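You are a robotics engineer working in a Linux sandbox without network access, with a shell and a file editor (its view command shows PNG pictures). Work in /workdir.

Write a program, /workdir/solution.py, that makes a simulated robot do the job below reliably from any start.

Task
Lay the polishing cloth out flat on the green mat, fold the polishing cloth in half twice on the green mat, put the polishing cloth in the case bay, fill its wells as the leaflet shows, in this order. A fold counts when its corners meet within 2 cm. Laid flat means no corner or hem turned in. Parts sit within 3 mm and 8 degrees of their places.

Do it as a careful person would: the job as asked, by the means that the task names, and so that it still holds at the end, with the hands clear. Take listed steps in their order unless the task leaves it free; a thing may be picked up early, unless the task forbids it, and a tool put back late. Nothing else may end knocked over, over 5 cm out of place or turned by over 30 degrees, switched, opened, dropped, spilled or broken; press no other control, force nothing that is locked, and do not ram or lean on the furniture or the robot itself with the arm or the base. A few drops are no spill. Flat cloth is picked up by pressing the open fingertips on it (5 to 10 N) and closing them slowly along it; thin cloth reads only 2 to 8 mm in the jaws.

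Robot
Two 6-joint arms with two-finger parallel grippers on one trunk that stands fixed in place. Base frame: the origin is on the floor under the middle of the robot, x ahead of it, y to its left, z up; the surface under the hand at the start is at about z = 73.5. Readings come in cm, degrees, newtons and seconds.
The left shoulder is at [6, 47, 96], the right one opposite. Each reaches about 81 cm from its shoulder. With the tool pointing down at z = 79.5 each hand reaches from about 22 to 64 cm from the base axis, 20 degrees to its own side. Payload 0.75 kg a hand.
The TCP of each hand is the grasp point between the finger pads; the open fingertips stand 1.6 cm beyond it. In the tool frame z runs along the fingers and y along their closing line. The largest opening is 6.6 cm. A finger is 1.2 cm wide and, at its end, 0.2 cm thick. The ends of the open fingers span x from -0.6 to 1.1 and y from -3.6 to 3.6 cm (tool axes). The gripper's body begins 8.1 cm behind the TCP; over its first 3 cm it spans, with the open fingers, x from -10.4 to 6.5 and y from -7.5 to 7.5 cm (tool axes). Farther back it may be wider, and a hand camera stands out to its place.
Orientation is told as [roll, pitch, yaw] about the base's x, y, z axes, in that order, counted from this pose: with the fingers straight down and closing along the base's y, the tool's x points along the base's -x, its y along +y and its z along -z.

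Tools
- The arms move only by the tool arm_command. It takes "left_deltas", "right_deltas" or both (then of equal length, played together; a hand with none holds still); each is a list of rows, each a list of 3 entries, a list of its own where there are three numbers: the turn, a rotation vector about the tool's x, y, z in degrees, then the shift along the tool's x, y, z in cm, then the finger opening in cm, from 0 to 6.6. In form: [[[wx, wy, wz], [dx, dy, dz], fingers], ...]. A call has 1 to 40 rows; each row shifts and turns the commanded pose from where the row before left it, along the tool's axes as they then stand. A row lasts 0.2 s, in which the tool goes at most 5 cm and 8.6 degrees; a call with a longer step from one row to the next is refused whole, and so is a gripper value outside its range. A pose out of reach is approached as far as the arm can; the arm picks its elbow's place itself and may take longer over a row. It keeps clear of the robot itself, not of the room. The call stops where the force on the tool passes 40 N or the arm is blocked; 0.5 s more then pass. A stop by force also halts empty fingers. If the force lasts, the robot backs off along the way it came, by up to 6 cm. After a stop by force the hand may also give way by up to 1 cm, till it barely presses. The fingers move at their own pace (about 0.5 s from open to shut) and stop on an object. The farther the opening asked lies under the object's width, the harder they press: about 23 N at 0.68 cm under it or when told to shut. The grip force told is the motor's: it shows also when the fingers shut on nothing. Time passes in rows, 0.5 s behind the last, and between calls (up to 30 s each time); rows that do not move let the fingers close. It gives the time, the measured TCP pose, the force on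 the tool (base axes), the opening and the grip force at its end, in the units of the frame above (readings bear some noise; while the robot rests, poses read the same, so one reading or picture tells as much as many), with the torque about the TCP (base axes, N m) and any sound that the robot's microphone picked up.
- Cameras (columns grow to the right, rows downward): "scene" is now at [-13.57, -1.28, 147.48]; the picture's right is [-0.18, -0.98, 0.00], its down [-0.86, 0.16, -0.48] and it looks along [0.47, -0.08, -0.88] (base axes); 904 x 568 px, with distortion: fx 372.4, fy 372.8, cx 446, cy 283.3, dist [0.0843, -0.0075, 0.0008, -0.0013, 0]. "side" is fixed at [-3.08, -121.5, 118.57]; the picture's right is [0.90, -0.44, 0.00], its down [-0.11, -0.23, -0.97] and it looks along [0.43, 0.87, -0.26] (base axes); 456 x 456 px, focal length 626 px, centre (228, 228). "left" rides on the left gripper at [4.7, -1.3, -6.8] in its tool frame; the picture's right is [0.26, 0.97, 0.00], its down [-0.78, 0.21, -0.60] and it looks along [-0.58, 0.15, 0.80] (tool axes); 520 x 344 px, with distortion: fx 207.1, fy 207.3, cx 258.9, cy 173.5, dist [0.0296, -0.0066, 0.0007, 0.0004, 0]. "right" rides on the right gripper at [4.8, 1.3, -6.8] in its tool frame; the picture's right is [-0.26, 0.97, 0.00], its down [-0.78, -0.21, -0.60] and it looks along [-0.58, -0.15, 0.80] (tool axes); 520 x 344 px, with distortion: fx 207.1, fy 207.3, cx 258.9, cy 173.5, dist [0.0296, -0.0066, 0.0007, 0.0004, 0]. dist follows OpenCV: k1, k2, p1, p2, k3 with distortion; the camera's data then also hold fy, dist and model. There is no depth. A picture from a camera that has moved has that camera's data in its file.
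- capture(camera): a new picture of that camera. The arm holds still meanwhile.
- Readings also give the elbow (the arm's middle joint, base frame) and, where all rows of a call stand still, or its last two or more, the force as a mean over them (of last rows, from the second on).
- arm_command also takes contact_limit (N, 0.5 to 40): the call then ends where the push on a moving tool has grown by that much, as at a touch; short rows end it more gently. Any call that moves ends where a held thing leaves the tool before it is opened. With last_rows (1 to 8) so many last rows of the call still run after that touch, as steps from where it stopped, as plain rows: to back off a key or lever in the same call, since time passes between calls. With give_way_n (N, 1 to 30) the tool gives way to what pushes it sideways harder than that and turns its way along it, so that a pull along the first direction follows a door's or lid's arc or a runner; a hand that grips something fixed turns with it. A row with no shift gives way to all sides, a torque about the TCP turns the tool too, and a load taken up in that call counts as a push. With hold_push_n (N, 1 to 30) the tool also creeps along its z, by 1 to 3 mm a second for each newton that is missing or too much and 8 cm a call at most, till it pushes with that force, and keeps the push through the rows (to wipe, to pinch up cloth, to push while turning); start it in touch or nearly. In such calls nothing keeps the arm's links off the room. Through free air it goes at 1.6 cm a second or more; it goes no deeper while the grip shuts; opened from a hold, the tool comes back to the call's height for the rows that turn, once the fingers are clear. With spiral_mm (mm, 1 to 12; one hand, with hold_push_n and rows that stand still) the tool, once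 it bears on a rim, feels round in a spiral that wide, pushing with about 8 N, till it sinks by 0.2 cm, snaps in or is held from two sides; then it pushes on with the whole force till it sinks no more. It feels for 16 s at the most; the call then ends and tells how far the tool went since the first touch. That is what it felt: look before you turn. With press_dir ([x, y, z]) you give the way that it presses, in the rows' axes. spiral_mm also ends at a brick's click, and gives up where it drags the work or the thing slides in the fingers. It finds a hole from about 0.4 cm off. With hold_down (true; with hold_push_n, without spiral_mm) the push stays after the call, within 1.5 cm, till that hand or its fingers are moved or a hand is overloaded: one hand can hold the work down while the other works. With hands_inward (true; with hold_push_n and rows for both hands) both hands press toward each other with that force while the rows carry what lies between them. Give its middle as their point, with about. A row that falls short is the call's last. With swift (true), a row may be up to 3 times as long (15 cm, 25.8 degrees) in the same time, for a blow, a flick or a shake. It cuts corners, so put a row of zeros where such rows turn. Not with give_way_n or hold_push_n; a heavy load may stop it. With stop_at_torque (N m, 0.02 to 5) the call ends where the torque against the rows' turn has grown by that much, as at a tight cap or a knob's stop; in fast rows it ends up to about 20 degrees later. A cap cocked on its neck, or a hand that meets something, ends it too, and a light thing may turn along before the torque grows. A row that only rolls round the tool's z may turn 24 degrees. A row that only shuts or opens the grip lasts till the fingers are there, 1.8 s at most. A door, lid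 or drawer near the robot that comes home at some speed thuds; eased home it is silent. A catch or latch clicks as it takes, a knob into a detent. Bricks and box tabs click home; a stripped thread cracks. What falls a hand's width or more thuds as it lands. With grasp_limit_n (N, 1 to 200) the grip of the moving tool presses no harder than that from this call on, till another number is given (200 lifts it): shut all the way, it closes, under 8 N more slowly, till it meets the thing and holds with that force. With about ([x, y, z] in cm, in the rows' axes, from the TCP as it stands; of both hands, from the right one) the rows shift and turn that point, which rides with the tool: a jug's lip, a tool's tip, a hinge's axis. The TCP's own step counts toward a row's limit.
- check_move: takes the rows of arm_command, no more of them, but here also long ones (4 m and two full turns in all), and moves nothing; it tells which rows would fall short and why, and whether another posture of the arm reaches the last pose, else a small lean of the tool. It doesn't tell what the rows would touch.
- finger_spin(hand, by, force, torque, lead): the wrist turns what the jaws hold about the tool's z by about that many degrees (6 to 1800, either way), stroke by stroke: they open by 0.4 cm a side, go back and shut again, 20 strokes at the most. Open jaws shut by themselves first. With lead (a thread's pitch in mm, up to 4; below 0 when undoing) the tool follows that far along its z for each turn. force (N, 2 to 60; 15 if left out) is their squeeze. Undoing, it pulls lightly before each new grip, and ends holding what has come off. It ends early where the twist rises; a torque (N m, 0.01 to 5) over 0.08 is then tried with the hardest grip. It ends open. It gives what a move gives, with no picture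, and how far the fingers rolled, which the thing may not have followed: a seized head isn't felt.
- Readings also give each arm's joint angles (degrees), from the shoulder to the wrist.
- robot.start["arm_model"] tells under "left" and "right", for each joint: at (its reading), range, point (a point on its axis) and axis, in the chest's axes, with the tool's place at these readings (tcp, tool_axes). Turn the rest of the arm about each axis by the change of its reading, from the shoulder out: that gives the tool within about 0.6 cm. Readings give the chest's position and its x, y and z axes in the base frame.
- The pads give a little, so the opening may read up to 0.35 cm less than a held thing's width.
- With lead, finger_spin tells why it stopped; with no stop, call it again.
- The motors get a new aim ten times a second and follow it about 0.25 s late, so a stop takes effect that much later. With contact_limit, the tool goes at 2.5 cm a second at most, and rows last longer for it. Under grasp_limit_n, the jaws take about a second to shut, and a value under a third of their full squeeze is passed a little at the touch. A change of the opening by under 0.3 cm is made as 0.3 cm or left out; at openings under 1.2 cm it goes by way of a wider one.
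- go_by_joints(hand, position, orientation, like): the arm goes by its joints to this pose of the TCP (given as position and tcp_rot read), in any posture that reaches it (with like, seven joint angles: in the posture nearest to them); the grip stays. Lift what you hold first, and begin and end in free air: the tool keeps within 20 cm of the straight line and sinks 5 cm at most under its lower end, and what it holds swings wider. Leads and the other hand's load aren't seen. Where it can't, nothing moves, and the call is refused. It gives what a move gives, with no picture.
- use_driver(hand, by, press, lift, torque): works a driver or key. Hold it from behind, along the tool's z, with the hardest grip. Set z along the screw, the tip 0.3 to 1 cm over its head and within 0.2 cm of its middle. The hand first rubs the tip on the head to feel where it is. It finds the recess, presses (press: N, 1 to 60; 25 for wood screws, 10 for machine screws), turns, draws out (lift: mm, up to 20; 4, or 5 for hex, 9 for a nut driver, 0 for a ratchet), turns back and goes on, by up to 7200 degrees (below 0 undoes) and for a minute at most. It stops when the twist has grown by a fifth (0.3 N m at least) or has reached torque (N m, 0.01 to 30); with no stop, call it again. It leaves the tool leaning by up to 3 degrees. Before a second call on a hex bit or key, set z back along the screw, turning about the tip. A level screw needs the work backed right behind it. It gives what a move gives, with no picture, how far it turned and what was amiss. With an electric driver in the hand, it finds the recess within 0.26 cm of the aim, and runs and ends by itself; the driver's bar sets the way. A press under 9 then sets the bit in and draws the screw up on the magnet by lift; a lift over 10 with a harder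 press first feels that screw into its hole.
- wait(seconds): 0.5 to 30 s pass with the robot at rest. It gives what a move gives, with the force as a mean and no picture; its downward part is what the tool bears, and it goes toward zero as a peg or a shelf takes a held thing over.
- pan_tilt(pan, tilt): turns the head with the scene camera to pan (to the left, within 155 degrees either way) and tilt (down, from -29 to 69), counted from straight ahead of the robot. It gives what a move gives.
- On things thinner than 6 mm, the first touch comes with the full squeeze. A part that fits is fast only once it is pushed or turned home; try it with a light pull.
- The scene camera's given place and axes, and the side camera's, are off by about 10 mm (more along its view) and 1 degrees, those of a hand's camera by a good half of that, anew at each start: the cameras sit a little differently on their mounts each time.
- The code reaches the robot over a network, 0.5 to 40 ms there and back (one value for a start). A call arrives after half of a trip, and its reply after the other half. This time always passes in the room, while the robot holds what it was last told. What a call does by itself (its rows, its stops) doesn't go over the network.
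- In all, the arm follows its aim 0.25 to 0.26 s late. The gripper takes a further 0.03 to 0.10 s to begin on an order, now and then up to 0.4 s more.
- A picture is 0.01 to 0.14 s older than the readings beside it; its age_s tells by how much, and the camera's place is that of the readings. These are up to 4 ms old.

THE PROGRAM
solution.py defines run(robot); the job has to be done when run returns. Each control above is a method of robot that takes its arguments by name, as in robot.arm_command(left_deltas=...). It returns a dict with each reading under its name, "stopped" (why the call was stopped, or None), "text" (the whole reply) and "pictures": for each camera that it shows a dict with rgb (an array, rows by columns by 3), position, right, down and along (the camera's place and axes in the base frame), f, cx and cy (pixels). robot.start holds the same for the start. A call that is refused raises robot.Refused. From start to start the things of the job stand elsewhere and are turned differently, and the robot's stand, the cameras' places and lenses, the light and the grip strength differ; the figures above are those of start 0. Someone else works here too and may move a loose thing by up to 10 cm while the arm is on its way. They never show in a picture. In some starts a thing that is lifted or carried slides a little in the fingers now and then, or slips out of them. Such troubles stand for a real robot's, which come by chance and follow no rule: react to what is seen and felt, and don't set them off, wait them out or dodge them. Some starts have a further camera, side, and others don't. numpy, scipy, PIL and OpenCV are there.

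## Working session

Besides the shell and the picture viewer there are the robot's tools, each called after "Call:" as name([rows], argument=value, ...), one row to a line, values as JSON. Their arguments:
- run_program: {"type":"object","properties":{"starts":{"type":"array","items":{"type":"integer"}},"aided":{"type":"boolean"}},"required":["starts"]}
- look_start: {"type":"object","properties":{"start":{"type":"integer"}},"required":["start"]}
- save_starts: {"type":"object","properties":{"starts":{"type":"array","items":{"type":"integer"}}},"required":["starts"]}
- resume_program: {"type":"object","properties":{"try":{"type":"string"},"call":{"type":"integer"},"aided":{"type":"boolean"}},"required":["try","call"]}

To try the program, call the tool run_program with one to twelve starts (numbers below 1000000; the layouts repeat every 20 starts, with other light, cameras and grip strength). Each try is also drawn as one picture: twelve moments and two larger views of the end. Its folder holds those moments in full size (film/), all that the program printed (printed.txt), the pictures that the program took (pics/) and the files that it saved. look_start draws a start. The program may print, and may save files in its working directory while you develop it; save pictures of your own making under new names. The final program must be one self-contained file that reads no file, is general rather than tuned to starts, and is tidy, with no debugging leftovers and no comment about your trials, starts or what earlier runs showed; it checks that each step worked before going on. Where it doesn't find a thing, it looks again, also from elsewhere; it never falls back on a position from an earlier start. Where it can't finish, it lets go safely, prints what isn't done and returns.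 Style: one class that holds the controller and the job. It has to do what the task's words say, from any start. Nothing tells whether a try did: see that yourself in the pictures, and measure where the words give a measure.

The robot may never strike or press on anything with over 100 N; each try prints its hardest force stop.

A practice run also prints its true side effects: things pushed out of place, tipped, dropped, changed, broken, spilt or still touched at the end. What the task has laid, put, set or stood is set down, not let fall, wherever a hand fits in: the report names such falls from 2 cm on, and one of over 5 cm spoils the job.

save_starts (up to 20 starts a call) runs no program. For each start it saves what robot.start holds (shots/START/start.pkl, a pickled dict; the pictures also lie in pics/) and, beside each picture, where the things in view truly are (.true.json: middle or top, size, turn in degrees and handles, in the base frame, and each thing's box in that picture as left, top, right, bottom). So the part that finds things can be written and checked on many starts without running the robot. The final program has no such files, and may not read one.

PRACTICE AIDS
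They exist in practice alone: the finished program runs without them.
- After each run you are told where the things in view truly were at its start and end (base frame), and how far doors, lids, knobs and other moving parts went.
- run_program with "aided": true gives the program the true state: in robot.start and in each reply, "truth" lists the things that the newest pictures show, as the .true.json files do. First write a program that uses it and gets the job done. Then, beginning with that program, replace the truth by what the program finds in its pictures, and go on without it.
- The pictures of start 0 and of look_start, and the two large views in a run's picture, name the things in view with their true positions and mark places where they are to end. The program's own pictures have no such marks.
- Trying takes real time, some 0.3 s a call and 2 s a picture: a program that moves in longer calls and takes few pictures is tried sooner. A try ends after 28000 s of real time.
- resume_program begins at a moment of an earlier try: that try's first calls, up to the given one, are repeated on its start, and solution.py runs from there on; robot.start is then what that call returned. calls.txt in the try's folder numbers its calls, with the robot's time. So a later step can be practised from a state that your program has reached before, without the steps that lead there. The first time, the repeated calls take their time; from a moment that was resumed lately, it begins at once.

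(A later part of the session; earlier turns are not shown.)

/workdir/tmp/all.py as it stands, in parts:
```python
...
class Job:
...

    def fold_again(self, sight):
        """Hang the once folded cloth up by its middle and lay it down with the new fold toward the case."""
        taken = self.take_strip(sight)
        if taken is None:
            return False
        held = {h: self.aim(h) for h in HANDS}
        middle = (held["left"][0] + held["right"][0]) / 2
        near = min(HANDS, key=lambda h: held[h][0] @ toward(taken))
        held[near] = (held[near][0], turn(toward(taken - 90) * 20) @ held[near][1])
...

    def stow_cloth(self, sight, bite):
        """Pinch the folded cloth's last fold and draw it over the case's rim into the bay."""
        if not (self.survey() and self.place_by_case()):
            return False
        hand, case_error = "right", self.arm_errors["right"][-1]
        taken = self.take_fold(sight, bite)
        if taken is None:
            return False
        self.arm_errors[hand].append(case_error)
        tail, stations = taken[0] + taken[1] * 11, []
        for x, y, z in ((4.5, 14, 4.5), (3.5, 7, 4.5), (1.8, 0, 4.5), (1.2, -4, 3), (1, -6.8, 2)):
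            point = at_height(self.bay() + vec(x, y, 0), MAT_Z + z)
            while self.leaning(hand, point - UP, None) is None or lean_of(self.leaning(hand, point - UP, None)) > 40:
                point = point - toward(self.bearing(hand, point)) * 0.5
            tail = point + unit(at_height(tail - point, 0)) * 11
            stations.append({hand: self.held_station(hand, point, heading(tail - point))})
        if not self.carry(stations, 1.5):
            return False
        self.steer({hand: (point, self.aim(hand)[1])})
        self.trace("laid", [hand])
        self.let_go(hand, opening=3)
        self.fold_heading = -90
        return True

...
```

Call:
run_program(starts=[780,782,783,784,786,787,790,791,793,796,797,799], aided=true)

```text
start 780: the program ran to its end; ended at 231 s after 190 calls; force stops 0; side effects: none; picture: runs/119_start780/film.png
truly, at the start (base frame, cm): polishing cloth middle [51.6, 38.3, 74.9], its own corners [[55.9, 45.3, 72.0], [48.5, 39.7, 73.6], [42.5, 30.1, 73.6], [62.6, 35.6, 73.6]], 27% lying open; green mat top [51.0, 6.0, 73.7], turned -90.0 degrees; case bay top [56.5, -25.0, 73.9], turned -90.0 degrees; lens spray middle [32.7, -27.9, 77.9], turned 76.0 degrees; dust blower middle [41.3, -27.2, 77.9], turned -83.0 degrees; swab tube middle [33.1, -17.2, 77.3], turned -169.0 degrees; dusting brush middle [42.0, -33.4, 77.1], turned -109.0 degrees; grease pot middle [41.3, -20.6, 75.3], turned 159.0 degrees; colour filter middle [36.6, -38.0, 75.1], turned -121.0 degrees; colour filter middle [49.2, -49.6, 75.1], turned 172.0 degrees; optics care case middle [56.5, -30.0, 74.7], turned -90.0 degrees; narrow copper plate middle [37.0, -49.5, 74.9], turned -90.0 degrees; wide copper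 plate middle [37.0, -54.5, 74.9], turned -90.0 degrees
truly, at the end (base frame, cm): polishing cloth middle [44.7, -2.1, 74.9], its own corners [[35.1, 4.3, 73.8], [35.2, -3.6, 73.8], [50.4, 6.9, 74.1], [46.8, 9.7, 73.8]], 34% lying open; green mat top [51.0, 6.0, 73.7], turned -90.0 degrees; case bay top [56.5, -25.0, 73.9], turned -90.0 degrees; lens spray middle [32.7, -27.9, 77.9], turned 76.0 degrees; dust blower middle [41.3, -27.2, 77.9], turned -83.0 degrees; swab tube middle [33.1, -17.2, 77.3], turned -169.0 degrees; dusting brush middle [42.0, -33.4, 77.1], turned -109.0 degrees; grease pot middle [41.3, -20.6, 75.3], turned 159.0 degrees; colour filter middle [36.6, -38.0, 75.1], turned -121.0 degrees; colour filter middle [49.2, -49.6, 75.1], turned 172.0 degrees; narrow copper plate middle [37.0, -49.5, 74.9], turned -90.0 degrees; wide copper plate middle [37.0, -54.5, 74.9], turned -90.0 degrees; plate rest middle [37.0, -58.5, 74.1], turned 0.0 degrees; wide copper plate middle [37.0, -61.3, 74.9], turned -90.0 degrees; narrow copper plate middle [37.0, -66.7, 74.9], turned -90.0 degrees; lower cell frame middle [47.0, -60.0, 74.1], turned -90.0 degrees

start 782: the program ran to its end; ended at 201 s after 165 calls; force stops 0; side effects: none; picture: runs/119_start782/film.png
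truly, at the start (base frame, cm): polishing cloth middle [46.0, 44.3, 74.4], its own corners [[39.6, 51.6, 64.7], [42.0, 45.5, 73.6], [42.3, 31.7, 73.6], [53.0, 46.0, 73.8]], 24% lying open; green mat top [46.0, 11.0, 73.7], turned -90.0 degrees; case bay top [51.5, -20.0, 73.9], turned -90.0 degrees; lens spray middle [27.3, -31.9, 77.9], turned 96.0 degrees; dust blower middle [34.7, -25.3, 77.9], turned -6.0 degrees; swab tube middle [39.6, -44.9, 77.3], turned 174.0 degrees; dusting brush middle [33.4, -31.0, 77.1], turned 92.0 degrees; grease pot middle [27.3, -12.3, 75.3], turned -8.0 degrees; colour filter middle [34.8, -18.8, 75.1], turned -117.0 degrees; colour filter middle [34.9, -37.1, 75.1], turned 33.0 degrees; optics care case middle [51.5, -25.0, 74.7], turned -90.0 degrees; narrow copper plate middle [32.0, -44.5, 74.9], turned -90.0 degrees; wide copper plate middle [32.0, -49.5, 74.9], turned -90.0 degrees; plate rest middle [32.0, -53.5, 74.1], turned 0.0 degrees
truly, at the end (base frame, cm): polishing cloth middle [39.1, 11.0, 73.9], its own corners [[45.7, 25.9, 73.8], [46.2, -3.1, 73.8], [46.3, -3.5, 74.4], [45.8, 26.2, 74.2]], 51% lying open; green mat top [46.0, 11.0, 73.7], turned -90.0 degrees; case bay top [51.5, -20.0, 73.9], turned -90.0 degrees; lens spray middle [27.3, -31.9, 77.9], turned 96.0 degrees; dust blower middle [34.7, -25.3, 77.9], turned -6.0 degrees; swab tube middle [39.6, -44.9, 77.3], turned 174.0 degrees; dusting brush middle [33.4, -31.0, 77.1], turned 92.0 degrees; grease pot middle [27.3, -12.3, 75.3], turned -8.0 degrees; colour filter middle [34.8, -18.8, 75.1], turned -117.0 degrees; colour filter middle [34.9, -37.1, 75.1], turned 33.0 degrees; narrow copper plate middle [32.0, -44.5, 74.9], turned -90.0 degrees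; wide copper plate middle [32.0, -49.5, 74.9], turned -90.0 degrees; wide copper plate middle [32.0, -56.3, 74.9], turned -90.0 degrees; plate rest middle [32.0, -53.5, 74.1], turned 0.0 degrees; narrow copper plate middle [32.0, -61.7, 74.9], turned -90.0 degrees; lower cell frame middle [42.0, -55.0, 74.1], turned -90.0 degrees

start 783: the program ran to its end; ended at 301 s after 244 calls; force stops 0; side effects: none; picture: runs/119_start783/film.png
truly, at the start (base frame, cm): polishing cloth middle [47.6, 26.2, 75.3], its own corners [[50.8, 33.6, 75.0], [44.9, 27.6, 73.6], [42.4, 13.7, 74.6], [55.5, 28.4, 73.6]], 23% lying open; green mat top [46.0, 6.0, 73.7], turned -90.0 degrees; case bay top [51.5, -25.0, 73.9], turned -90.0 degrees; lens spray middle [34.1, -27.6, 77.9], turned -39.0 degrees; dust blower middle [36.2, -18.2, 77.9], turned -57.0 degrees; swab tube middle [36.8, -34.3, 77.3], turned -85.0 degrees; dusting brush middle [32.0, -42.7, 77.1], turned -41.0 degrees; grease pot middle [41.4, -48.8, 75.3], turned -94.0 degrees; colour filter middle [26.9, -31.6, 75.1], turned -22.0 degrees; colour filter middle [27.8, -20.5, 75.1], turned -107.0 degrees; optics care case middle [51.5, -30.0, 74.7], turned -90.0 degrees; narrow copper plate middle [32.0, -49.5, 74.9], turned -90.0 degrees; wide copper plate middle [32.0, -54.5, 74.9], turned -90.0 degrees; plate rest middle [32.0, -58.5, 74.1], turned 0.0 degrees; lower cell frame middle [42.0, -60.0, 74.1], turned -90.0 degrees; wide copper plate middle [32.0, -61.3, 74.9], turned -90.0 degrees
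truly, at the end (base frame, cm): polishing cloth middle [43.8, 8.6, 74.8], its own corners [[44.7, 14.7, 73.8], [41.6, 10.7, 73.8], [50.8, 11.8, 73.9], [52.4, 15.2, 73.8]], 29% lying open; green mat top [46.0, 6.0, 73.7], turned -90.0 degrees; lens spray middle [34.1, -27.6, 77.9], turned -39.0 degrees; dust blower middle [36.2, -18.2, 77.9], turned -57.0 degrees; swab tube middle [36.8, -34.3, 77.3], turned -85.0 degrees; dusting brush middle [32.0, -42.7, 77.1], turned -41.0 degrees; grease pot middle [41.4, -48.8, 75.3], turned -94.0 degrees; colour filter middle [26.9, -31.6, 75.1], turned -22.0 degrees; colour filter middle [27.8, -20.5, 75.1], turned -107.0 degrees; narrow copper plate middle [32.0, -49.5, 74.9], turned -90.0 degrees; wide copper plate middle [32.0, -54.5, 74.9], turned -90.0 degrees; plate rest middle [32.0, -58.5, 74.1], turned 0.0 degrees; wide copper plate middle [32.0, -61.3, 74.9], turned -90.0 degrees; narrow copper plate middle [32.0, -66.7, 74.9], turned -90.0 degrees; lower cell frame middle [42.0, -60.0, 74.1], turned -90.0 degrees; upper cell frame middle [51.0, -60.0, 74.0], turned -90.0 degrees

start 784: the program ran to its end; ended at 209 s after 164 calls; force stops 1, the hardest at 40 N; side effects: none; picture: runs/119_start784/film.png
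truly, at the start (base frame, cm): polishing cloth middle [50.1, 27.2, 75.3], its own corners [[50.8, 34.2, 73.6], [46.3, 26.8, 73.6], [49.2, 13.9, 73.8], [59.5, 32.4, 73.6]], 26% lying open; green mat top [51.0, 1.0, 73.7], turned -90.0 degrees; case bay top [56.5, -30.0, 73.9], turned -90.0 degrees; lens spray middle [31.9, -44.8, 77.9], turned -91.0 degrees; dust blower middle [39.4, -31.6, 77.9], turned 161.0 degrees; swab tube middle [41.1, -40.1, 77.3], turned 78.0 degrees; dusting brush middle [38.8, -25.9, 77.1], turned -176.0 degrees; grease pot middle [33.8, -20.1, 75.3], turned -129.0 degrees; colour filter middle [33.2, -39.1, 75.1], turned -27.0 degrees; colour filter middle [32.5, -31.4, 75.1], turned -113.0 degrees; optics care case middle [56.5, -35.0, 74.7], turned -90.0 degrees; narrow copper plate middle [37.0, -54.5, 74.9], turned -90.0 degrees; wide copper plate middle [37.0, -59.5, 74.9], turned -90.0 degrees; leaflet middle [79.9, -35.2, 86.8], turned -96.0 degrees; plate rest middle [37.0, -63.5, 74.1], turned 0.0 degrees; lower cell frame middle [47.0, -65.0, 74.1], turned -90.0 degrees
truly, at the end (base frame, cm): polishing cloth middle [40.9, -0.8, 75.0], its own corners [[40.3, 8.1, 73.8], [37.4, 2.2, 73.8], [53.5, 0.6, 73.9], [49.9, 5.5, 73.8]], 32% lying open; green mat top [51.0, 1.0, 73.7], turned -90.0 degrees; case bay top [56.5, -30.0, 73.9], turned -90.0 degrees; lens spray middle [31.9, -44.8, 77.9], turned -91.0 degrees; dust blower middle [39.4, -31.6, 77.9], turned 161.0 degrees; swab tube middle [41.1, -40.1, 77.3], turned 78.0 degrees; dusting brush middle [38.8, -25.9, 77.1], turned -176.0 degrees; grease pot middle [33.8, -20.1, 75.3], turned -129.0 degrees; colour filter middle [33.2, -39.1, 75.1], turned -27.0 degrees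; colour filter middle [32.5, -31.4, 75.1], turned -113.0 degrees; narrow copper plate middle [37.0, -54.5, 74.9], turned -90.0 degrees; wide copper plate middle [37.0, -59.5, 74.9], turned -90.0 degrees; plate rest middle [37.0, -63.5, 74.1], turned 0.0 degrees; wide copper plate middle [37.0, -66.3, 74.9], turned -90.0 degrees; narrow copper plate middle [37.0, -71.7, 74.9], turned -90.0 degrees; lower cell frame middle [47.0, -65.0, 74.1], turned -90.0 degrees

start 786: the program ran to its end; ended at 291 s after 243 calls; force stops 0; side effects: none; picture: runs/119_start786/film.png
truly, at the start (base frame, cm): polishing cloth middle [48.8, 33.4, 75.1], its own corners [[54.1, 39.4, 74.1], [46.3, 36.4, 73.6], [38.2, 24.5, 73.8], [60.5, 33.7, 73.6]], 31% lying open; green mat top [46.0, 6.0, 73.7], turned -90.0 degrees; case bay top [51.5, -25.0, 73.9], turned -90.0 degrees; lens spray middle [27.2, -37.0, 77.9], turned 3.0 degrees; dust blower middle [35.7, -38.6, 77.9], turned -172.0 degrees; swab tube middle [27.4, -18.0, 77.3], turned 63.0 degrees; dusting brush middle [33.2, -16.8, 77.1], turned 59.0 degrees; grease pot middle [36.1, -29.6, 75.3], turned 61.0 degrees; colour filter middle [42.9, -48.6, 75.1], turned 167.0 degrees; colour filter middle [29.4, -22.8, 75.1], turned -178.0 degrees; optics care case middle [51.5, -30.0, 74.7], turned -90.0 degrees; narrow copper plate middle [32.0, -49.5, 74.9], turned -90.0 degrees
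truly, at the end (base frame, cm): polishing cloth middle [43.5, 3.9, 74.8], its own corners [[47.8, 12.5, 73.8], [42.2, 9.2, 73.8], [49.4, 5.9, 73.8], [52.1, 12.6, 73.8]], 30% lying open; green mat top [46.0, 6.0, 73.7], turned -90.0 degrees; case bay top [51.5, -25.0, 73.9], turned -90.0 degrees; lens spray middle [27.2, -37.0, 77.9], turned 3.0 degrees; dust blower middle [35.7, -38.6, 77.9], turned -172.0 degrees; swab tube middle [27.4, -18.0, 77.3], turned 63.0 degrees; dusting brush middle [33.2, -16.8, 77.1], turned 59.0 degrees; grease pot middle [36.1, -29.6, 75.3], turned 61.0 degrees; colour filter middle [42.9, -48.6, 75.1], turned 167.0 degrees; colour filter middle [29.4, -22.8, 75.1], turned -178.0 degrees; narrow copper plate middle [32.0, -49.5, 74.9], turned -90.0 degrees; wide copper plate middle [32.0, -54.5, 74.9], turned -90.0 degrees; plate rest middle [32.0, -58.5, 74.1], turned 0.0 degrees; wide copper plate middle [32.0, -61.3, 74.9], turned -90.0 degrees; narrow copper plate middle [32.0, -66.7, 74.9], turned -90.0 degrees; lower cell frame middle [42.0, -60.0, 74.1], turned -90.0 degrees

start 787: the program ran to its end; ended at 208 s after 156 calls; force stops 0; side effects: cc cloth on the floor; picture: runs/119_start787/film.png
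truly, at the start (base frame, cm): polishing cloth middle [44.8, 22.6, 75.2], its own corners [[48.9, 28.4, 74.7], [41.8, 24.7, 73.6], [36.3, 14.6, 73.8], [55.6, 21.6, 73.6]], 25% lying open; green mat top [51.0, -4.0, 73.7], turned -90.0 degrees; case bay top [56.5, -35.0, 73.9], turned -90.0 degrees; lens spray middle [33.5, -46.0, 77.9], turned -143.0 degrees; dust blower middle [41.6, -35.1, 77.9], turned -109.0 degrees; swab tube middle [30.6, -26.1, 77.3], turned -20.0 degrees; dusting brush middle [32.9, -50.8, 77.1], turned 14.0 degrees; grease pot middle [36.7, -27.6, 75.3], turned 53.0 degrees; colour filter middle [40.0, -41.1, 75.1], turned -78.0 degrees; colour filter middle [34.5, -39.5, 75.1], turned -114.0 degrees; optics care case middle [56.5, -40.0, 74.7], turned -90.0 degrees
truly, at the end (base frame, cm): polishing cloth middle [28.0, 37.3, 1.2], its own corners [[19.2, 35.9, 0.1], [22.0, 30.1, 0.1], [38.6, 38.4, 0.4], [25.5, 27.5, 1.3]], 29% lying open; green mat top [51.0, -4.0, 73.7], turned -90.0 degrees; case bay top [56.5, -35.0, 73.9], turned -90.0 degrees; lens spray middle [33.5, -46.0, 77.9], turned -143.0 degrees; dust blower middle [41.6, -35.1, 77.9], turned -109.0 degrees; swab tube middle [30.6, -26.1, 77.3], turned -20.0 degrees; dusting brush middle [32.9, -50.8, 77.1], turned 14.0 degrees; grease pot middle [36.7, -27.6, 75.3], turned 53.0 degrees; colour filter middle [40.0, -41.1, 75.1], turned -78.0 degrees; colour filter middle [34.5, -39.5, 75.1], turned -114.0 degrees; narrow copper plate middle [37.0, -59.5, 74.9], turned -90.0 degrees; wide copper plate middle [37.0, -64.5, 74.9], turned -90.0 degrees; plate rest middle [37.0, -68.5, 74.1], turned 0.0 degrees; wide copper plate middle [37.0, -71.3, 74.9], turned -90.0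 degrees; narrow copper plate middle [37.0, -76.7, 74.9], turned -90.0 degrees; lower cell frame middle [47.0, -70.0, 74.1], turned -90.0 degrees

start 790: the program ran to its end; ended at 204 s after 161 calls; force stops 0; side effects: none; picture: runs/119_start790/film.png
truly, at the start (base frame, cm): polishing cloth middle [52.9, 33.4, 75.2], its own corners [[55.8, 40.5, 74.0], [49.8, 33.8, 73.6], [48.8, 22.7, 73.8], [61.7, 35.8, 73.6]], 23% lying open; green mat top [46.0, 11.0, 73.7], turned -90.0 degrees; case bay top [51.5, -20.0, 73.9], turned -90.0 degrees; lens spray middle [38.0, -10.2, 77.9], turned 1.0 degrees; dust blower middle [35.4, -16.2, 77.9], turned -95.0 degrees; swab tube middle [35.5, -36.8, 77.3], turned -8.0 degrees; dusting brush middle [28.3, -29.5, 77.1], turned -26.0 degrees; grease pot middle [29.6, -22.3, 75.3], turned -70.0 degrees; colour filter middle [34.3, -31.9, 75.1], turned 98.0 degrees; colour filter middle [28.8, -14.8, 75.1], turned 86.0 degrees; optics care case middle [51.5, -25.0, 74.7], turned -90.0 degrees; narrow copper plate middle [32.0, -44.5, 74.9], turned -90.0 degrees; wide copper plate middle [32.0, -49.5, 74.9], turned -90.0 degrees
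truly, at the end (base frame, cm): polishing cloth middle [42.6, 8.3, 74.8], its own corners [[33.3, 17.3, 73.8], [35.6, 13.5, 73.8], [55.3, 12.0, 74.0], [52.6, 16.4, 73.8]], 36% lying open; green mat top [46.0, 11.0, 73.7], turned -90.0 degrees; case bay top [51.5, -20.0, 73.9], turned -90.0 degrees; lens spray middle [38.0, -10.2, 77.9], turned 1.0 degrees; dust blower middle [35.4, -16.2, 77.9], turned -95.0 degrees; swab tube middle [35.5, -36.8, 77.3], turned -8.0 degrees; dusting brush middle [28.3, -29.5, 77.1], turned -26.0 degrees; grease pot middle [29.6, -22.3, 75.3], turned -70.0 degrees; colour filter middle [34.3, -31.9, 75.1], turned 98.0 degrees; colour filter middle [28.8, -14.8, 75.1], turned 86.0 degrees; narrow copper plate middle [32.0, -44.5, 74.9], turned -90.0 degrees; wide copper plate middle [32.0, -49.5, 74.9], turned -90.0 degrees; wide copper plate middle [32.0, -56.3, 74.9], turned -90.0 degrees; plate rest middle [32.0, -53.5, 74.1], turned 0.0 degrees; narrow copper plate middle [32.0, -61.7, 74.9], turned -90.0 degrees; lower cell frame middle [42.0, -55.0, 74.1], turned -90.0 degrees

start 791: the program ran to its end; ended at 224 s after 184 calls; force stops 1, the hardest at 40 N; side effects: none; picture: runs/119_start791/film.png
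truly, at the start (base frame, cm): polishing cloth middle [51.0, 36.2, 75.2], its own corners [[56.3, 41.8, 74.3], [47.6, 38.7, 73.6], [40.8, 27.7, 73.9], [62.0, 33.2, 73.6]], 28% lying open; green mat top [51.0, 11.0, 73.7], turned -90.0 degrees; case bay top [56.5, -20.0, 73.9], turned -90.0 degrees; lens spray middle [39.1, -21.0, 77.9], turned -94.0 degrees; dust blower middle [41.4, -31.5, 77.9], turned 17.0 degrees; swab tube middle [43.1, -42.2, 77.3], turned -54.0 degrees; dusting brush middle [41.6, -13.8, 77.1], turned -69.0 degrees; grease pot middle [49.8, -44.0, 75.3], turned 5.0 degrees; colour filter middle [32.0, -37.3, 75.1], turned -30.0 degrees; colour filter middle [35.0, -28.5, 75.1], turned -117.0 degrees; narrow copper plate middle [37.0, -44.5, 74.9], turned -90.0 degrees; optics care case middle [56.5, -25.0, 74.7], turned -90.0 degrees; wide copper plate middle [37.0, -49.5, 74.9], turned -90.0 degrees
truly, at the end (base frame, cm): polishing cloth middle [42.1, 11.1, 74.0], its own corners [[49.1, 25.6, 73.8], [48.2, -3.6, 73.8], [49.2, -2.5, 73.8], [49.6, 24.2, 73.9]], 49% lying open; green mat top [51.0, 11.0, 73.7], turned -90.0 degrees; case bay top [56.5, -20.0, 73.9], turned -90.0 degrees; lens spray middle [39.1, -21.0, 77.9], turned -94.0 degrees; dust blower middle [41.4, -31.5, 77.9], turned 17.0 degrees; swab tube middle [43.1, -42.2, 77.3], turned -54.0 degrees; dusting brush middle [41.6, -13.8, 77.1], turned -69.0 degrees; grease pot middle [49.8, -44.0, 75.3], turned 5.0 degrees; colour filter middle [32.0, -37.3, 75.1], turned -30.0 degrees; colour filter middle [35.0, -28.5, 75.1], turned -117.0 degrees; wide copper plate middle [37.0, -49.5, 74.9], turned -90.0 degrees; narrow copper plate middle [37.0, -44.5, 74.9], turned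 -90.0 degrees; wide copper plate middle [37.0, -56.3, 74.9], turned -90.0 degrees; plate rest middle [37.0, -53.5, 74.1], turned 0.0 degrees; narrow copper plate middle [37.0, -61.7, 74.9], turned -90.0 degrees; lower cell frame middle [47.0, -55.0, 74.1], turned -90.0 degrees

start 793: the program ran to its end; ended at 254 s after 204 calls; force stops 0; side effects: none; picture: runs/119_start793/film.png
truly, at the start (base frame, cm): polishing cloth middle [50.3, 35.8, 75.2], its own corners [[53.8, 40.4, 74.3], [46.8, 37.6, 73.6], [41.9, 27.9, 73.8], [62.1, 34.9, 73.6]], 27% lying open; green mat top [51.0, 11.0, 73.7], turned -90.0 degrees; case bay top [56.5, -20.0, 73.9], turned -90.0 degrees; lens spray middle [37.1, -23.0, 77.9], turned 18.0 degrees; dust blower middle [42.6, -17.0, 77.9], turned 162.0 degrees; swab tube middle [54.0, -43.8, 77.3], turned -106.0 degrees; dusting brush middle [34.7, -36.2, 77.1], turned 60.0 degrees; grease pot middle [32.2, -12.0, 75.3], turned -5.0 degrees; colour filter middle [40.2, -37.9, 75.1], turned -55.0 degrees; colour filter middle [41.6, -10.9, 75.1], turned -88.0 degrees; optics care case middle [56.5, -25.0, 74.7], turned -90.0 degrees; narrow copper plate middle [37.0, -44.5, 74.9], turned -90.0 degrees; wide copper plate middle [37.0, -49.5, 74.9], turned -90.0 degrees; plate rest middle [37.0, -53.5, 74.1], turned 0.0 degrees
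truly, at the end (base frame, cm): polishing cloth middle [44.7, 8.3, 74.9], its own corners [[38.3, 17.2, 73.9], [37.4, 10.9, 73.8], [56.5, 12.6, 74.0], [54.7, 16.3, 74.1]], 33% lying open; green mat top [51.0, 11.0, 73.7], turned -90.0 degrees; case bay top [56.5, -20.0, 73.9], turned -90.0 degrees; lens spray middle [37.1, -23.0, 77.9], turned 18.0 degrees; dust blower middle [42.6, -17.0, 77.9], turned 162.0 degrees; swab tube middle [54.0, -43.8, 77.3], turned -106.0 degrees; dusting brush middle [34.7, -36.2, 77.1], turned 60.0 degrees; grease pot middle [32.2, -12.0, 75.3], turned -5.0 degrees; colour filter middle [40.2, -37.9, 75.1], turned -55.0 degrees; colour filter middle [41.6, -10.9, 75.1], turned -88.0 degrees; wide copper plate middle [37.0, -49.5, 74.9], turned -90.0 degrees; narrow copper plate middle [37.0, -44.5, 74.9], turned -90.0 degrees; wide copper plate middle [37.0, -56.3, 74.9], turned -90.0 degrees; plate rest middle [37.0, -53.5, 74.1], turned 0.0 degrees; narrow copper plate middle [37.0, -61.7, 74.9], turned -90.0 degrees; lower cell frame middle [47.0, -55.0, 74.1], turned -90.0 degrees

start 796: the program ran to its end; ended at 334 s after 280 calls; force stops 0; side effects: none; picture: runs/119_start796/film.png
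truly, at the start (base frame, cm): polishing cloth middle [53.9, 31.5, 75.1], its own corners [[58.1, 37.3, 74.4], [50.8, 34.1, 73.6], [44.6, 22.0, 73.8], [65.3, 31.5, 73.6]], 29% lying open; green mat top [51.0, 6.0, 73.7], turned -90.0 degrees; case bay top [56.5, -25.0, 73.9], turned -90.0 degrees; lens spray middle [40.6, -23.8, 77.9], turned 167.0 degrees; dust blower middle [41.1, -33.0, 77.9], turned -13.0 degrees; swab tube middle [41.8, -40.3, 77.3], turned -88.0 degrees; dusting brush middle [33.5, -27.0, 77.1], turned 90.0 degrees; grease pot middle [31.8, -33.6, 75.3], turned 25.0 degrees; colour filter middle [59.1, -48.8, 75.1], turned -75.0 degrees; colour filter middle [41.3, -15.7, 75.1], turned 53.0 degrees; optics care case middle [56.5, -30.0, 74.7], turned -90.0 degrees; narrow copper plate middle [37.0, -49.5, 74.9], turned -90.0 degrees; wide copper plate middle [37.0, -54.5, 74.9], turned -90.0 degrees; plate rest middle [37.0, -58.5, 74.1], turned 0.0 degrees; lower cell frame middle [47.0, -60.0, 74.1], turned -90.0 degrees; wide copper plate middle [37.0, -61.3, 74.9], turned -90.0 degrees
truly, at the end (base frame, cm): polishing cloth middle [42.8, 9.6, 74.8], its own corners [[44.0, 13.9, 73.8], [38.8, 14.7, 73.8], [52.5, 7.9, 74.0], [51.3, 17.1, 73.8]], 29% lying open; case bay top [56.5, -25.0, 73.9], turned -90.0 degrees; lens spray middle [40.6, -23.8, 77.9], turned 167.0 degrees; dust blower middle [41.1, -33.0, 77.9], turned -13.0 degrees; swab tube middle [41.8, -40.3, 77.3], turned -88.0 degrees; dusting brush middle [33.5, -27.0, 77.1], turned 90.0 degrees; grease pot middle [31.8, -33.6, 75.3], turned 25.0 degrees; colour filter middle [59.1, -48.8, 75.1], turned -75.0 degrees; colour filter middle [41.3, -15.7, 75.1], turned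 53.0 degrees; narrow copper plate middle [37.0, -49.5, 74.9], turned -90.0 degrees; wide copper plate middle [37.0, -54.5, 74.9], turned -90.0 degrees; plate rest middle [37.0, -58.5, 74.1], turned 0.0 degrees; wide copper plate middle [37.0, -61.3, 74.9], turned -90.0 degrees; narrow copper plate middle [37.0, -66.7, 74.9], turned -90.0 degrees; lower cell frame middle [47.0, -60.0, 74.1], turned -90.0 degrees

start 797: the program ran to its end; ended at 352 s after 293 calls; force stops 0; side effects: none; picture: runs/119_start797/film.png
truly, at the start (base frame, cm): polishing cloth middle [44.2, 39.7, 74.5], its own corners [[40.0, 45.6, 63.8], [41.1, 39.7, 73.6], [39.2, 27.4, 73.6], [52.0, 40.5, 73.6]], 22% lying open; green mat top [46.0, 6.0, 73.7], turned -90.0 degrees; case bay top [51.5, -25.0, 73.9], turned -90.0 degrees; lens spray middle [26.7, -16.2, 77.9], turned -145.0 degrees; dust blower middle [31.6, -36.1, 77.9], turned 172.0 degrees; swab tube middle [31.1, -28.8, 77.3], turned 33.0 degrees; dusting brush middle [38.8, -39.2, 77.1], turned -89.0 degrees; grease pot middle [33.9, -17.9, 75.3], turned -84.0 degrees; colour filter middle [27.8, -42.2, 75.1], turned -81.0 degrees; colour filter middle [36.6, -24.0, 75.1], turned -114.0 degrees; optics care case middle [51.5, -30.0, 74.7], turned -90.0 degrees
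truly, at the end (base frame, cm): polishing cloth middle [46.2, 11.2, 74.3], its own corners [[53.3, 19.5, 73.8], [51.0, 18.6, 73.8], [52.7, 16.4, 73.8], [53.2, 19.2, 74.5]], 27% lying open; green mat top [46.0, 6.0, 73.7], turned -90.0 degrees; case bay top [51.5, -25.0, 73.9], turned -90.0 degrees; lens spray middle [26.7, -16.2, 77.9], turned -145.0 degrees; dust blower middle [31.6, -36.1, 77.9], turned 172.0 degrees; swab tube middle [31.1, -28.8, 77.3], turned 33.0 degrees; dusting brush middle [38.8, -39.2, 77.1], turned -89.0 degrees; grease pot middle [33.9, -17.9, 75.3], turned -84.0 degrees; colour filter middle [27.8, -42.2, 75.1], turned -81.0 degrees; colour filter middle [36.6, -24.0, 75.1], turned -114.0 degrees; narrow copper plate middle [32.0, -49.5, 74.9], turned -90.0 degrees; wide copper plate middle [32.0, -54.5, 74.9], turned -90.0 degrees; plate rest middle [32.0, -58.5, 74.1], turned 0.0 degrees; wide copper plate middle [32.0, -61.3, 74.9], turned -90.0 degrees; narrow copper plate middle [32.0, -66.7, 74.9], turned -90.0 degrees; lower cell frame middle [42.0, -60.0, 74.1], turned -90.0 degrees

start 799: the program ran to its end; ended at 305 s after 251 calls; force stops 0; side effects: none; picture: runs/119_start799/film.png
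truly, at the start (base frame, cm): polishing cloth middle [54.1, 36.4, 74.0], its own corners [[49.9, 42.3, 64.3], [50.6, 35.6, 73.6], [52.3, 21.6, 73.6], [65.8, 40.3, 70.2]], 29% lying open; green mat top [51.0, 1.0, 73.7], turned -90.0 degrees; case bay top [56.5, -30.0, 73.9], turned -90.0 degrees; lens spray middle [33.3, -28.9, 77.9], turned -7.0 degrees; dust blower middle [39.3, -36.7, 77.9], turned -105.0 degrees; swab tube middle [30.3, -50.6, 77.3], turned -45.0 degrees; dusting brush middle [41.6, -29.7, 77.1], turned -76.0 degrees; grease pot middle [38.9, -44.9, 75.3], turned -172.0 degrees; colour filter middle [31.4, -34.9, 75.1], turned -80.0 degrees; colour filter middle [37.0, -22.0, 75.1], turned 81.0 degrees; optics care case middle [56.5, -35.0, 74.7], turned -90.0 degrees; narrow copper plate middle [37.0, -54.5, 74.9], turned -90.0 degrees; wide copper plate middle [37.0, -59.5, 74.9], turned -90.0 degrees
truly, at the end (base frame, cm): polishing cloth middle [46.0, 10.1, 74.7], its own corners [[46.4, 11.2, 73.8], [43.1, 15.1, 73.8], [56.6, 12.2, 74.0], [53.7, 17.7, 74.5]], 30% lying open; green mat top [51.0, 1.0, 73.7], turned -90.0 degrees; case bay top [56.5, -30.0, 73.9], turned -90.0 degrees; lens spray middle [33.3, -28.9, 77.9], turned -7.0 degrees; dust blower middle [39.3, -36.7, 77.9], turned -105.0 degrees; swab tube middle [30.3, -50.6, 77.3], turned -45.0 degrees; dusting brush middle [41.6, -29.7, 77.1], turned -76.0 degrees; grease pot middle [38.9, -44.9, 75.3], turned -172.0 degrees; colour filter middle [31.4, -34.9, 75.1], turned -80.0 degrees; colour filter middle [37.0, -22.0, 75.1], turned 81.0 degrees; narrow copper plate middle [37.0, -54.5, 74.9], turned -90.0 degrees; wide copper plate middle [37.0, -59.5, 74.9],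 turned -90.0 degrees; plate rest middle [37.0, -63.5, 74.1], turned 0.0 degrees; wide copper plate middle [37.0, -66.3, 74.9], turned -90.0 degrees; narrow copper plate middle [37.0, -71.7, 74.9], turned -90.0 degrees; lower cell frame middle [47.0, -65.0, 74.1], turned -90.0 degrees
```

```bash
cd /workdir; for d in runs/119_start*; do echo "== ${d#*start} $(grep -a '^R \(var\|p \|fold_again\|stow_cloth\|MEET\|timeout\|neat\)' $d/log.txt | cut -c3- | sed -E 's/ @[0-9]+ #[0-9]+//; s/fold_again/F/; s/stow_cloth/s/' | tr '\n' '|')"; grep -a "^TRUE\|Traceback" $d/log.txt | grep -av laid| cut -c6-; done
```

```text
== 780 var 1.0 4.0 1.0 gaps 0.8 0.2|p l0.16 r0.00|p r0.19|F True 0.19 a313 [20.  21.6] SP 18.48|
strip [[0.4, -14.4, 0.1], [0.7, -14.9, 0.6], [-0.5, 14.7, 0.1], [-0.5, 14.6, 0.3]]
hung [[-8.0, -7.1, -16.1], [2.1, -1.7, -10.6], [-8.0, 7.2, -16.1], [1.1, 1.6, -12.2]] span 10.6
end [[-6.7, -7.9, 0.1], [8.5, 2.6, 0.4], [-6.8, -0.0, 0.1], [4.9, 5.4, 0.1]]
== 782 var 0.8 3.0 1.2 gaps 0.7 0.5|F False - a446 [15.2 30.4] |
strip [[0.2, -14.5, 0.1], [0.3, -14.9, 0.7], [-0.3, 14.5, 0.1], [-0.2, 14.8, 0.5]]
end [[0.2, -14.5, 0.1], [0.3, -14.9, 0.7], [-0.3, 14.5, 0.1], [-0.2, 14.8, 0.5]]
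== 783 var 1.0 4.0 1.0 gaps 0.9 1.0|p l0.35 r0.27|F True 0.35/0.27 a231 [16.5 17. ] SP 11.55|s False 0.19 a237 [16.3 17.4] SP 11.05|s False 0.19 a243 [16.8 18.3] SP 11.70|
strip [[0.2, -14.6, 0.1], [0.5, -14.8, 0.9], [-0.2, 14.6, 0.1], [-0.5, 14.8, 1.0]]
hung [[-5.6, -6.2, -15.8], [-0.0, -4.2, -11.7], [-2.3, 5.9, -15.8], [0.9, 2.2, -11.9]] span 11.0
end [[-5.7, -2.5, 0.1], [3.3, -0.8, 0.5], [-2.5, 0.9, 0.1], [4.8, 2.3, 0.1]]
bay [[-5.5, -2.5, 0.1], [3.5, -1.3, 0.2], [-2.3, 1.1, 0.1], [4.3, 2.6, 0.1]]
bay [[-5.8, -2.4, 0.1], [3.4, -1.3, 0.2], [-2.7, 1.6, 0.1], [5.0, 2.1, 0.1]]
== 784 var 0.8 3.0 1.2 gaps 0.7 0.3|p l0.15 r0.18|F True 0.15/0.18 a277 [17.8 21.7] SP 16.18|
strip [[-0.1, -14.2, 0.1], [-0.1, -15.0, 0.3], [0.2, 14.6, 0.1], [0.0, 14.6, 0.3]]
hung [[-9.0, -3.3, -15.7], [3.3, -1.3, -10.8], [-7.4, 6.3, -15.7], [-1.5, 2.6, -14.4]] span 12.3
end [[-7.9, -1.9, 0.1], [8.2, -3.5, 0.2], [-5.0, 4.0, 0.1], [4.6, 1.4, 0.1]]
== 786 var 1.0 4.0 1.0 gaps 0.9 0.4|p l0.18 r0.18|F True 0.18/0.18 a251 [17.3 18.1] SP 8.97|s False 0.18 a247 [17.  17.4] SP 8.47|s False 0.18 a256 [17.8 18.2] SP 10.47|
strip [[0.0, -14.5, 0.1], [0.1, -14.7, 1.0], [-0.1, 14.5, 0.1], [-0.1, 14.8, 0.3]]
hung [[-8.3, -6.3, -15.9], [-1.1, -3.3, -11.4], [-1.9, 5.8, -15.9], [2.3, 2.7, -12.4]] span 10.2
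end [[-4.3, -1.4, 0.1], [1.0, -3.5, 0.1], [-0.6, 3.0, 0.1], [4.0, 2.0, 0.1]]
bay [[-4.2, -1.6, 0.1], [1.0, -3.8, 0.1], [0.1, 2.7, 0.1], [3.1, 2.8, 0.1]]
bay [[-5.7, -0.9, 0.1], [1.5, -4.2, 0.1], [-0.1, 2.4, 0.1], [4.2, 2.5, 0.1]]
== 787 
back (most recent call last):
== 790 var 1.0 4.0 1.0 gaps 1.2 0.5|p l0.20 r0.23|F True 0.20/0.23 a297 [16.8 23.8] SP 22.63|
strip [[-0.1, -14.9, 0.1], [1.0, -14.7, 0.6], [-0.6, 14.6, 0.1], [-0.5, 15.1, 0.3]]
hung [[-8.0, -7.6, -16.1], [3.4, -4.1, -10.9], [-6.2, 7.3, -16.1], [2.9, 1.8, -11.9]] span 11.5
end [[-8.6, -1.3, 0.1], [11.1, -2.8, 0.3], [-10.9, 2.5, 0.1], [8.4, 1.6, 0.1]]
== 791 var 0.8 3.0 1.2 gaps 0.6 0.3|p l0.19 r0.00|p r0.00|F False 0.00 a429 [15.5 29.6] |
strip [[0.1, -14.8, 0.1], [-0.3, -14.4, 0.1], [0.1, 14.8, 0.1], [0.2, 14.4, 0.2]]
end [[0.2, -13.4, 0.1], [-0.8, -14.5, 0.1], [0.1, 14.7, 0.1], [0.6, 13.3, 0.2]]
== 793 var 1.0 4.0 1.0 gaps 0.6 0.7|p l0.19 r0.19|F True 0.19/0.19 a278 [16.5 21.7] SP 19.18|
strip [[0.2, -14.8, 0.1], [0.4, -14.8, 0.7], [-0.3, 14.4, 0.1], [-0.3, 15.0, 0.5]]
hung [[-7.7, -7.8, -16.0], [2.8, -1.9, -12.1], [-8.4, 7.2, -16.0], [2.4, 1.9, -12.1]] span 11.8
end [[-9.3, -3.4, 0.1], [9.8, -1.7, 0.3], [-8.4, 2.9, 0.2], [8.0, 2.1, 0.4]]
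== 796 var 0.8 3.0 1.2 gaps 0.8 0.4|p l0.17 r0.17|F True 0.17/0.17 a247 [17.  18.1] SP 14.47|s False 0.17 a245 [17.6 17.9] SP 15.12|s False 0.20 a249 [17.4 18.8] SP 15.30|
strip [[0.0, -14.4, 0.1], [0.0, -15.0, 0.7], [-0.1, 14.6, 0.1], [0.0, 14.9, 0.3]]
hung [[-11.2, -7.5, -15.7], [-0.3, -2.8, -12.2], [-2.5, 7.1, -15.7], [1.1, 4.4, -12.6]] span 10.8
end [[-7.8, 0.2, 0.1], [6.4, -2.6, 0.1], [-2.7, -0.4, 0.1], [4.1, 2.7, 0.1]]
bay [[-7.9, 0.8, 0.1], [6.4, -4.1, 0.1], [-2.7, 0.0, 0.1], [4.2, 3.3, 0.1]]
bay [[-7.9, 1.3, 0.1], [5.8, -5.5, 0.3], [-2.7, 0.5, 0.1], [4.6, 3.7, 0.1]]
== 797 var 1.0 4.0 1.0 gaps 1.0 0.7|p l0.19 r0.19|F True 0.19/0.19 a236 [15.9 16.9] SP 2.50|s False 0.16 a238 [16.2 16.6] SP 2.86|s False 0.00 a246 [16.3 16.7] SP 3.16|
strip [[-0.2, -15.0, 0.1], [0.1, -14.5, 0.9], [0.1, 14.8, 0.1], [0.1, 14.8, 0.8]]
hung [[-0.2, -4.1, -14.5], [-0.9, -4.1, -12.7], [3.1, 3.6, -13.0], [3.0, 4.5, -11.8]] span 11.4
end [[-1.6, 0.4, 0.1], [0.0, -1.2, 0.1], [0.9, 0.5, 0.1], [0.6, 0.3, 0.7]]
bay [[-1.6, 0.5, 0.1], [0.1, -1.6, 0.1], [0.7, 1.2, 0.1], [0.8, -0.1, 0.7]]
bay [[-1.5, 0.2, 0.1], [0.2, -2.0, 0.1], [0.8, 1.1, 0.1], [0.7, 0.8, 0.8]]
== 799 var 0.8 3.0 1.2 gaps 0.6 0.9|p l0.18 r0.18|F True 0.18/0.18 a261 [16.9 18.8] SP 13.17|s False 0.18 a257 [16.8 18.8] SP 13.36|s False 0.21 a254 [17.  19.2] SP 13.81|
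strip [[0.2, -14.6, 0.1], [0.3, -14.8, 0.7], [-0.2, 14.5, 0.1], [-0.4, 14.8, 0.9]]
hung [[-5.0, -3.3, -15.6], [0.5, -1.2, -11.0], [-0.6, 3.7, -15.6], [2.6, 2.8, -11.8]] span 12.2
end [[-6.5, 0.6, 0.1], [6.5, -1.5, 0.2], [-3.6, -2.8, 0.6], [3.7, 3.6, 0.7]]
bay [[-6.5, 0.7, 0.1], [6.6, -1.9, 0.1], [-3.6, -2.7, 0.2], [3.7, 3.9, 0.7]]
bay [[-6.9, 1.0, 0.1], [6.6, -1.9, 0.3], [-3.6, -2.9, 0.1], [3.8, 3.6, 0.8]]
```

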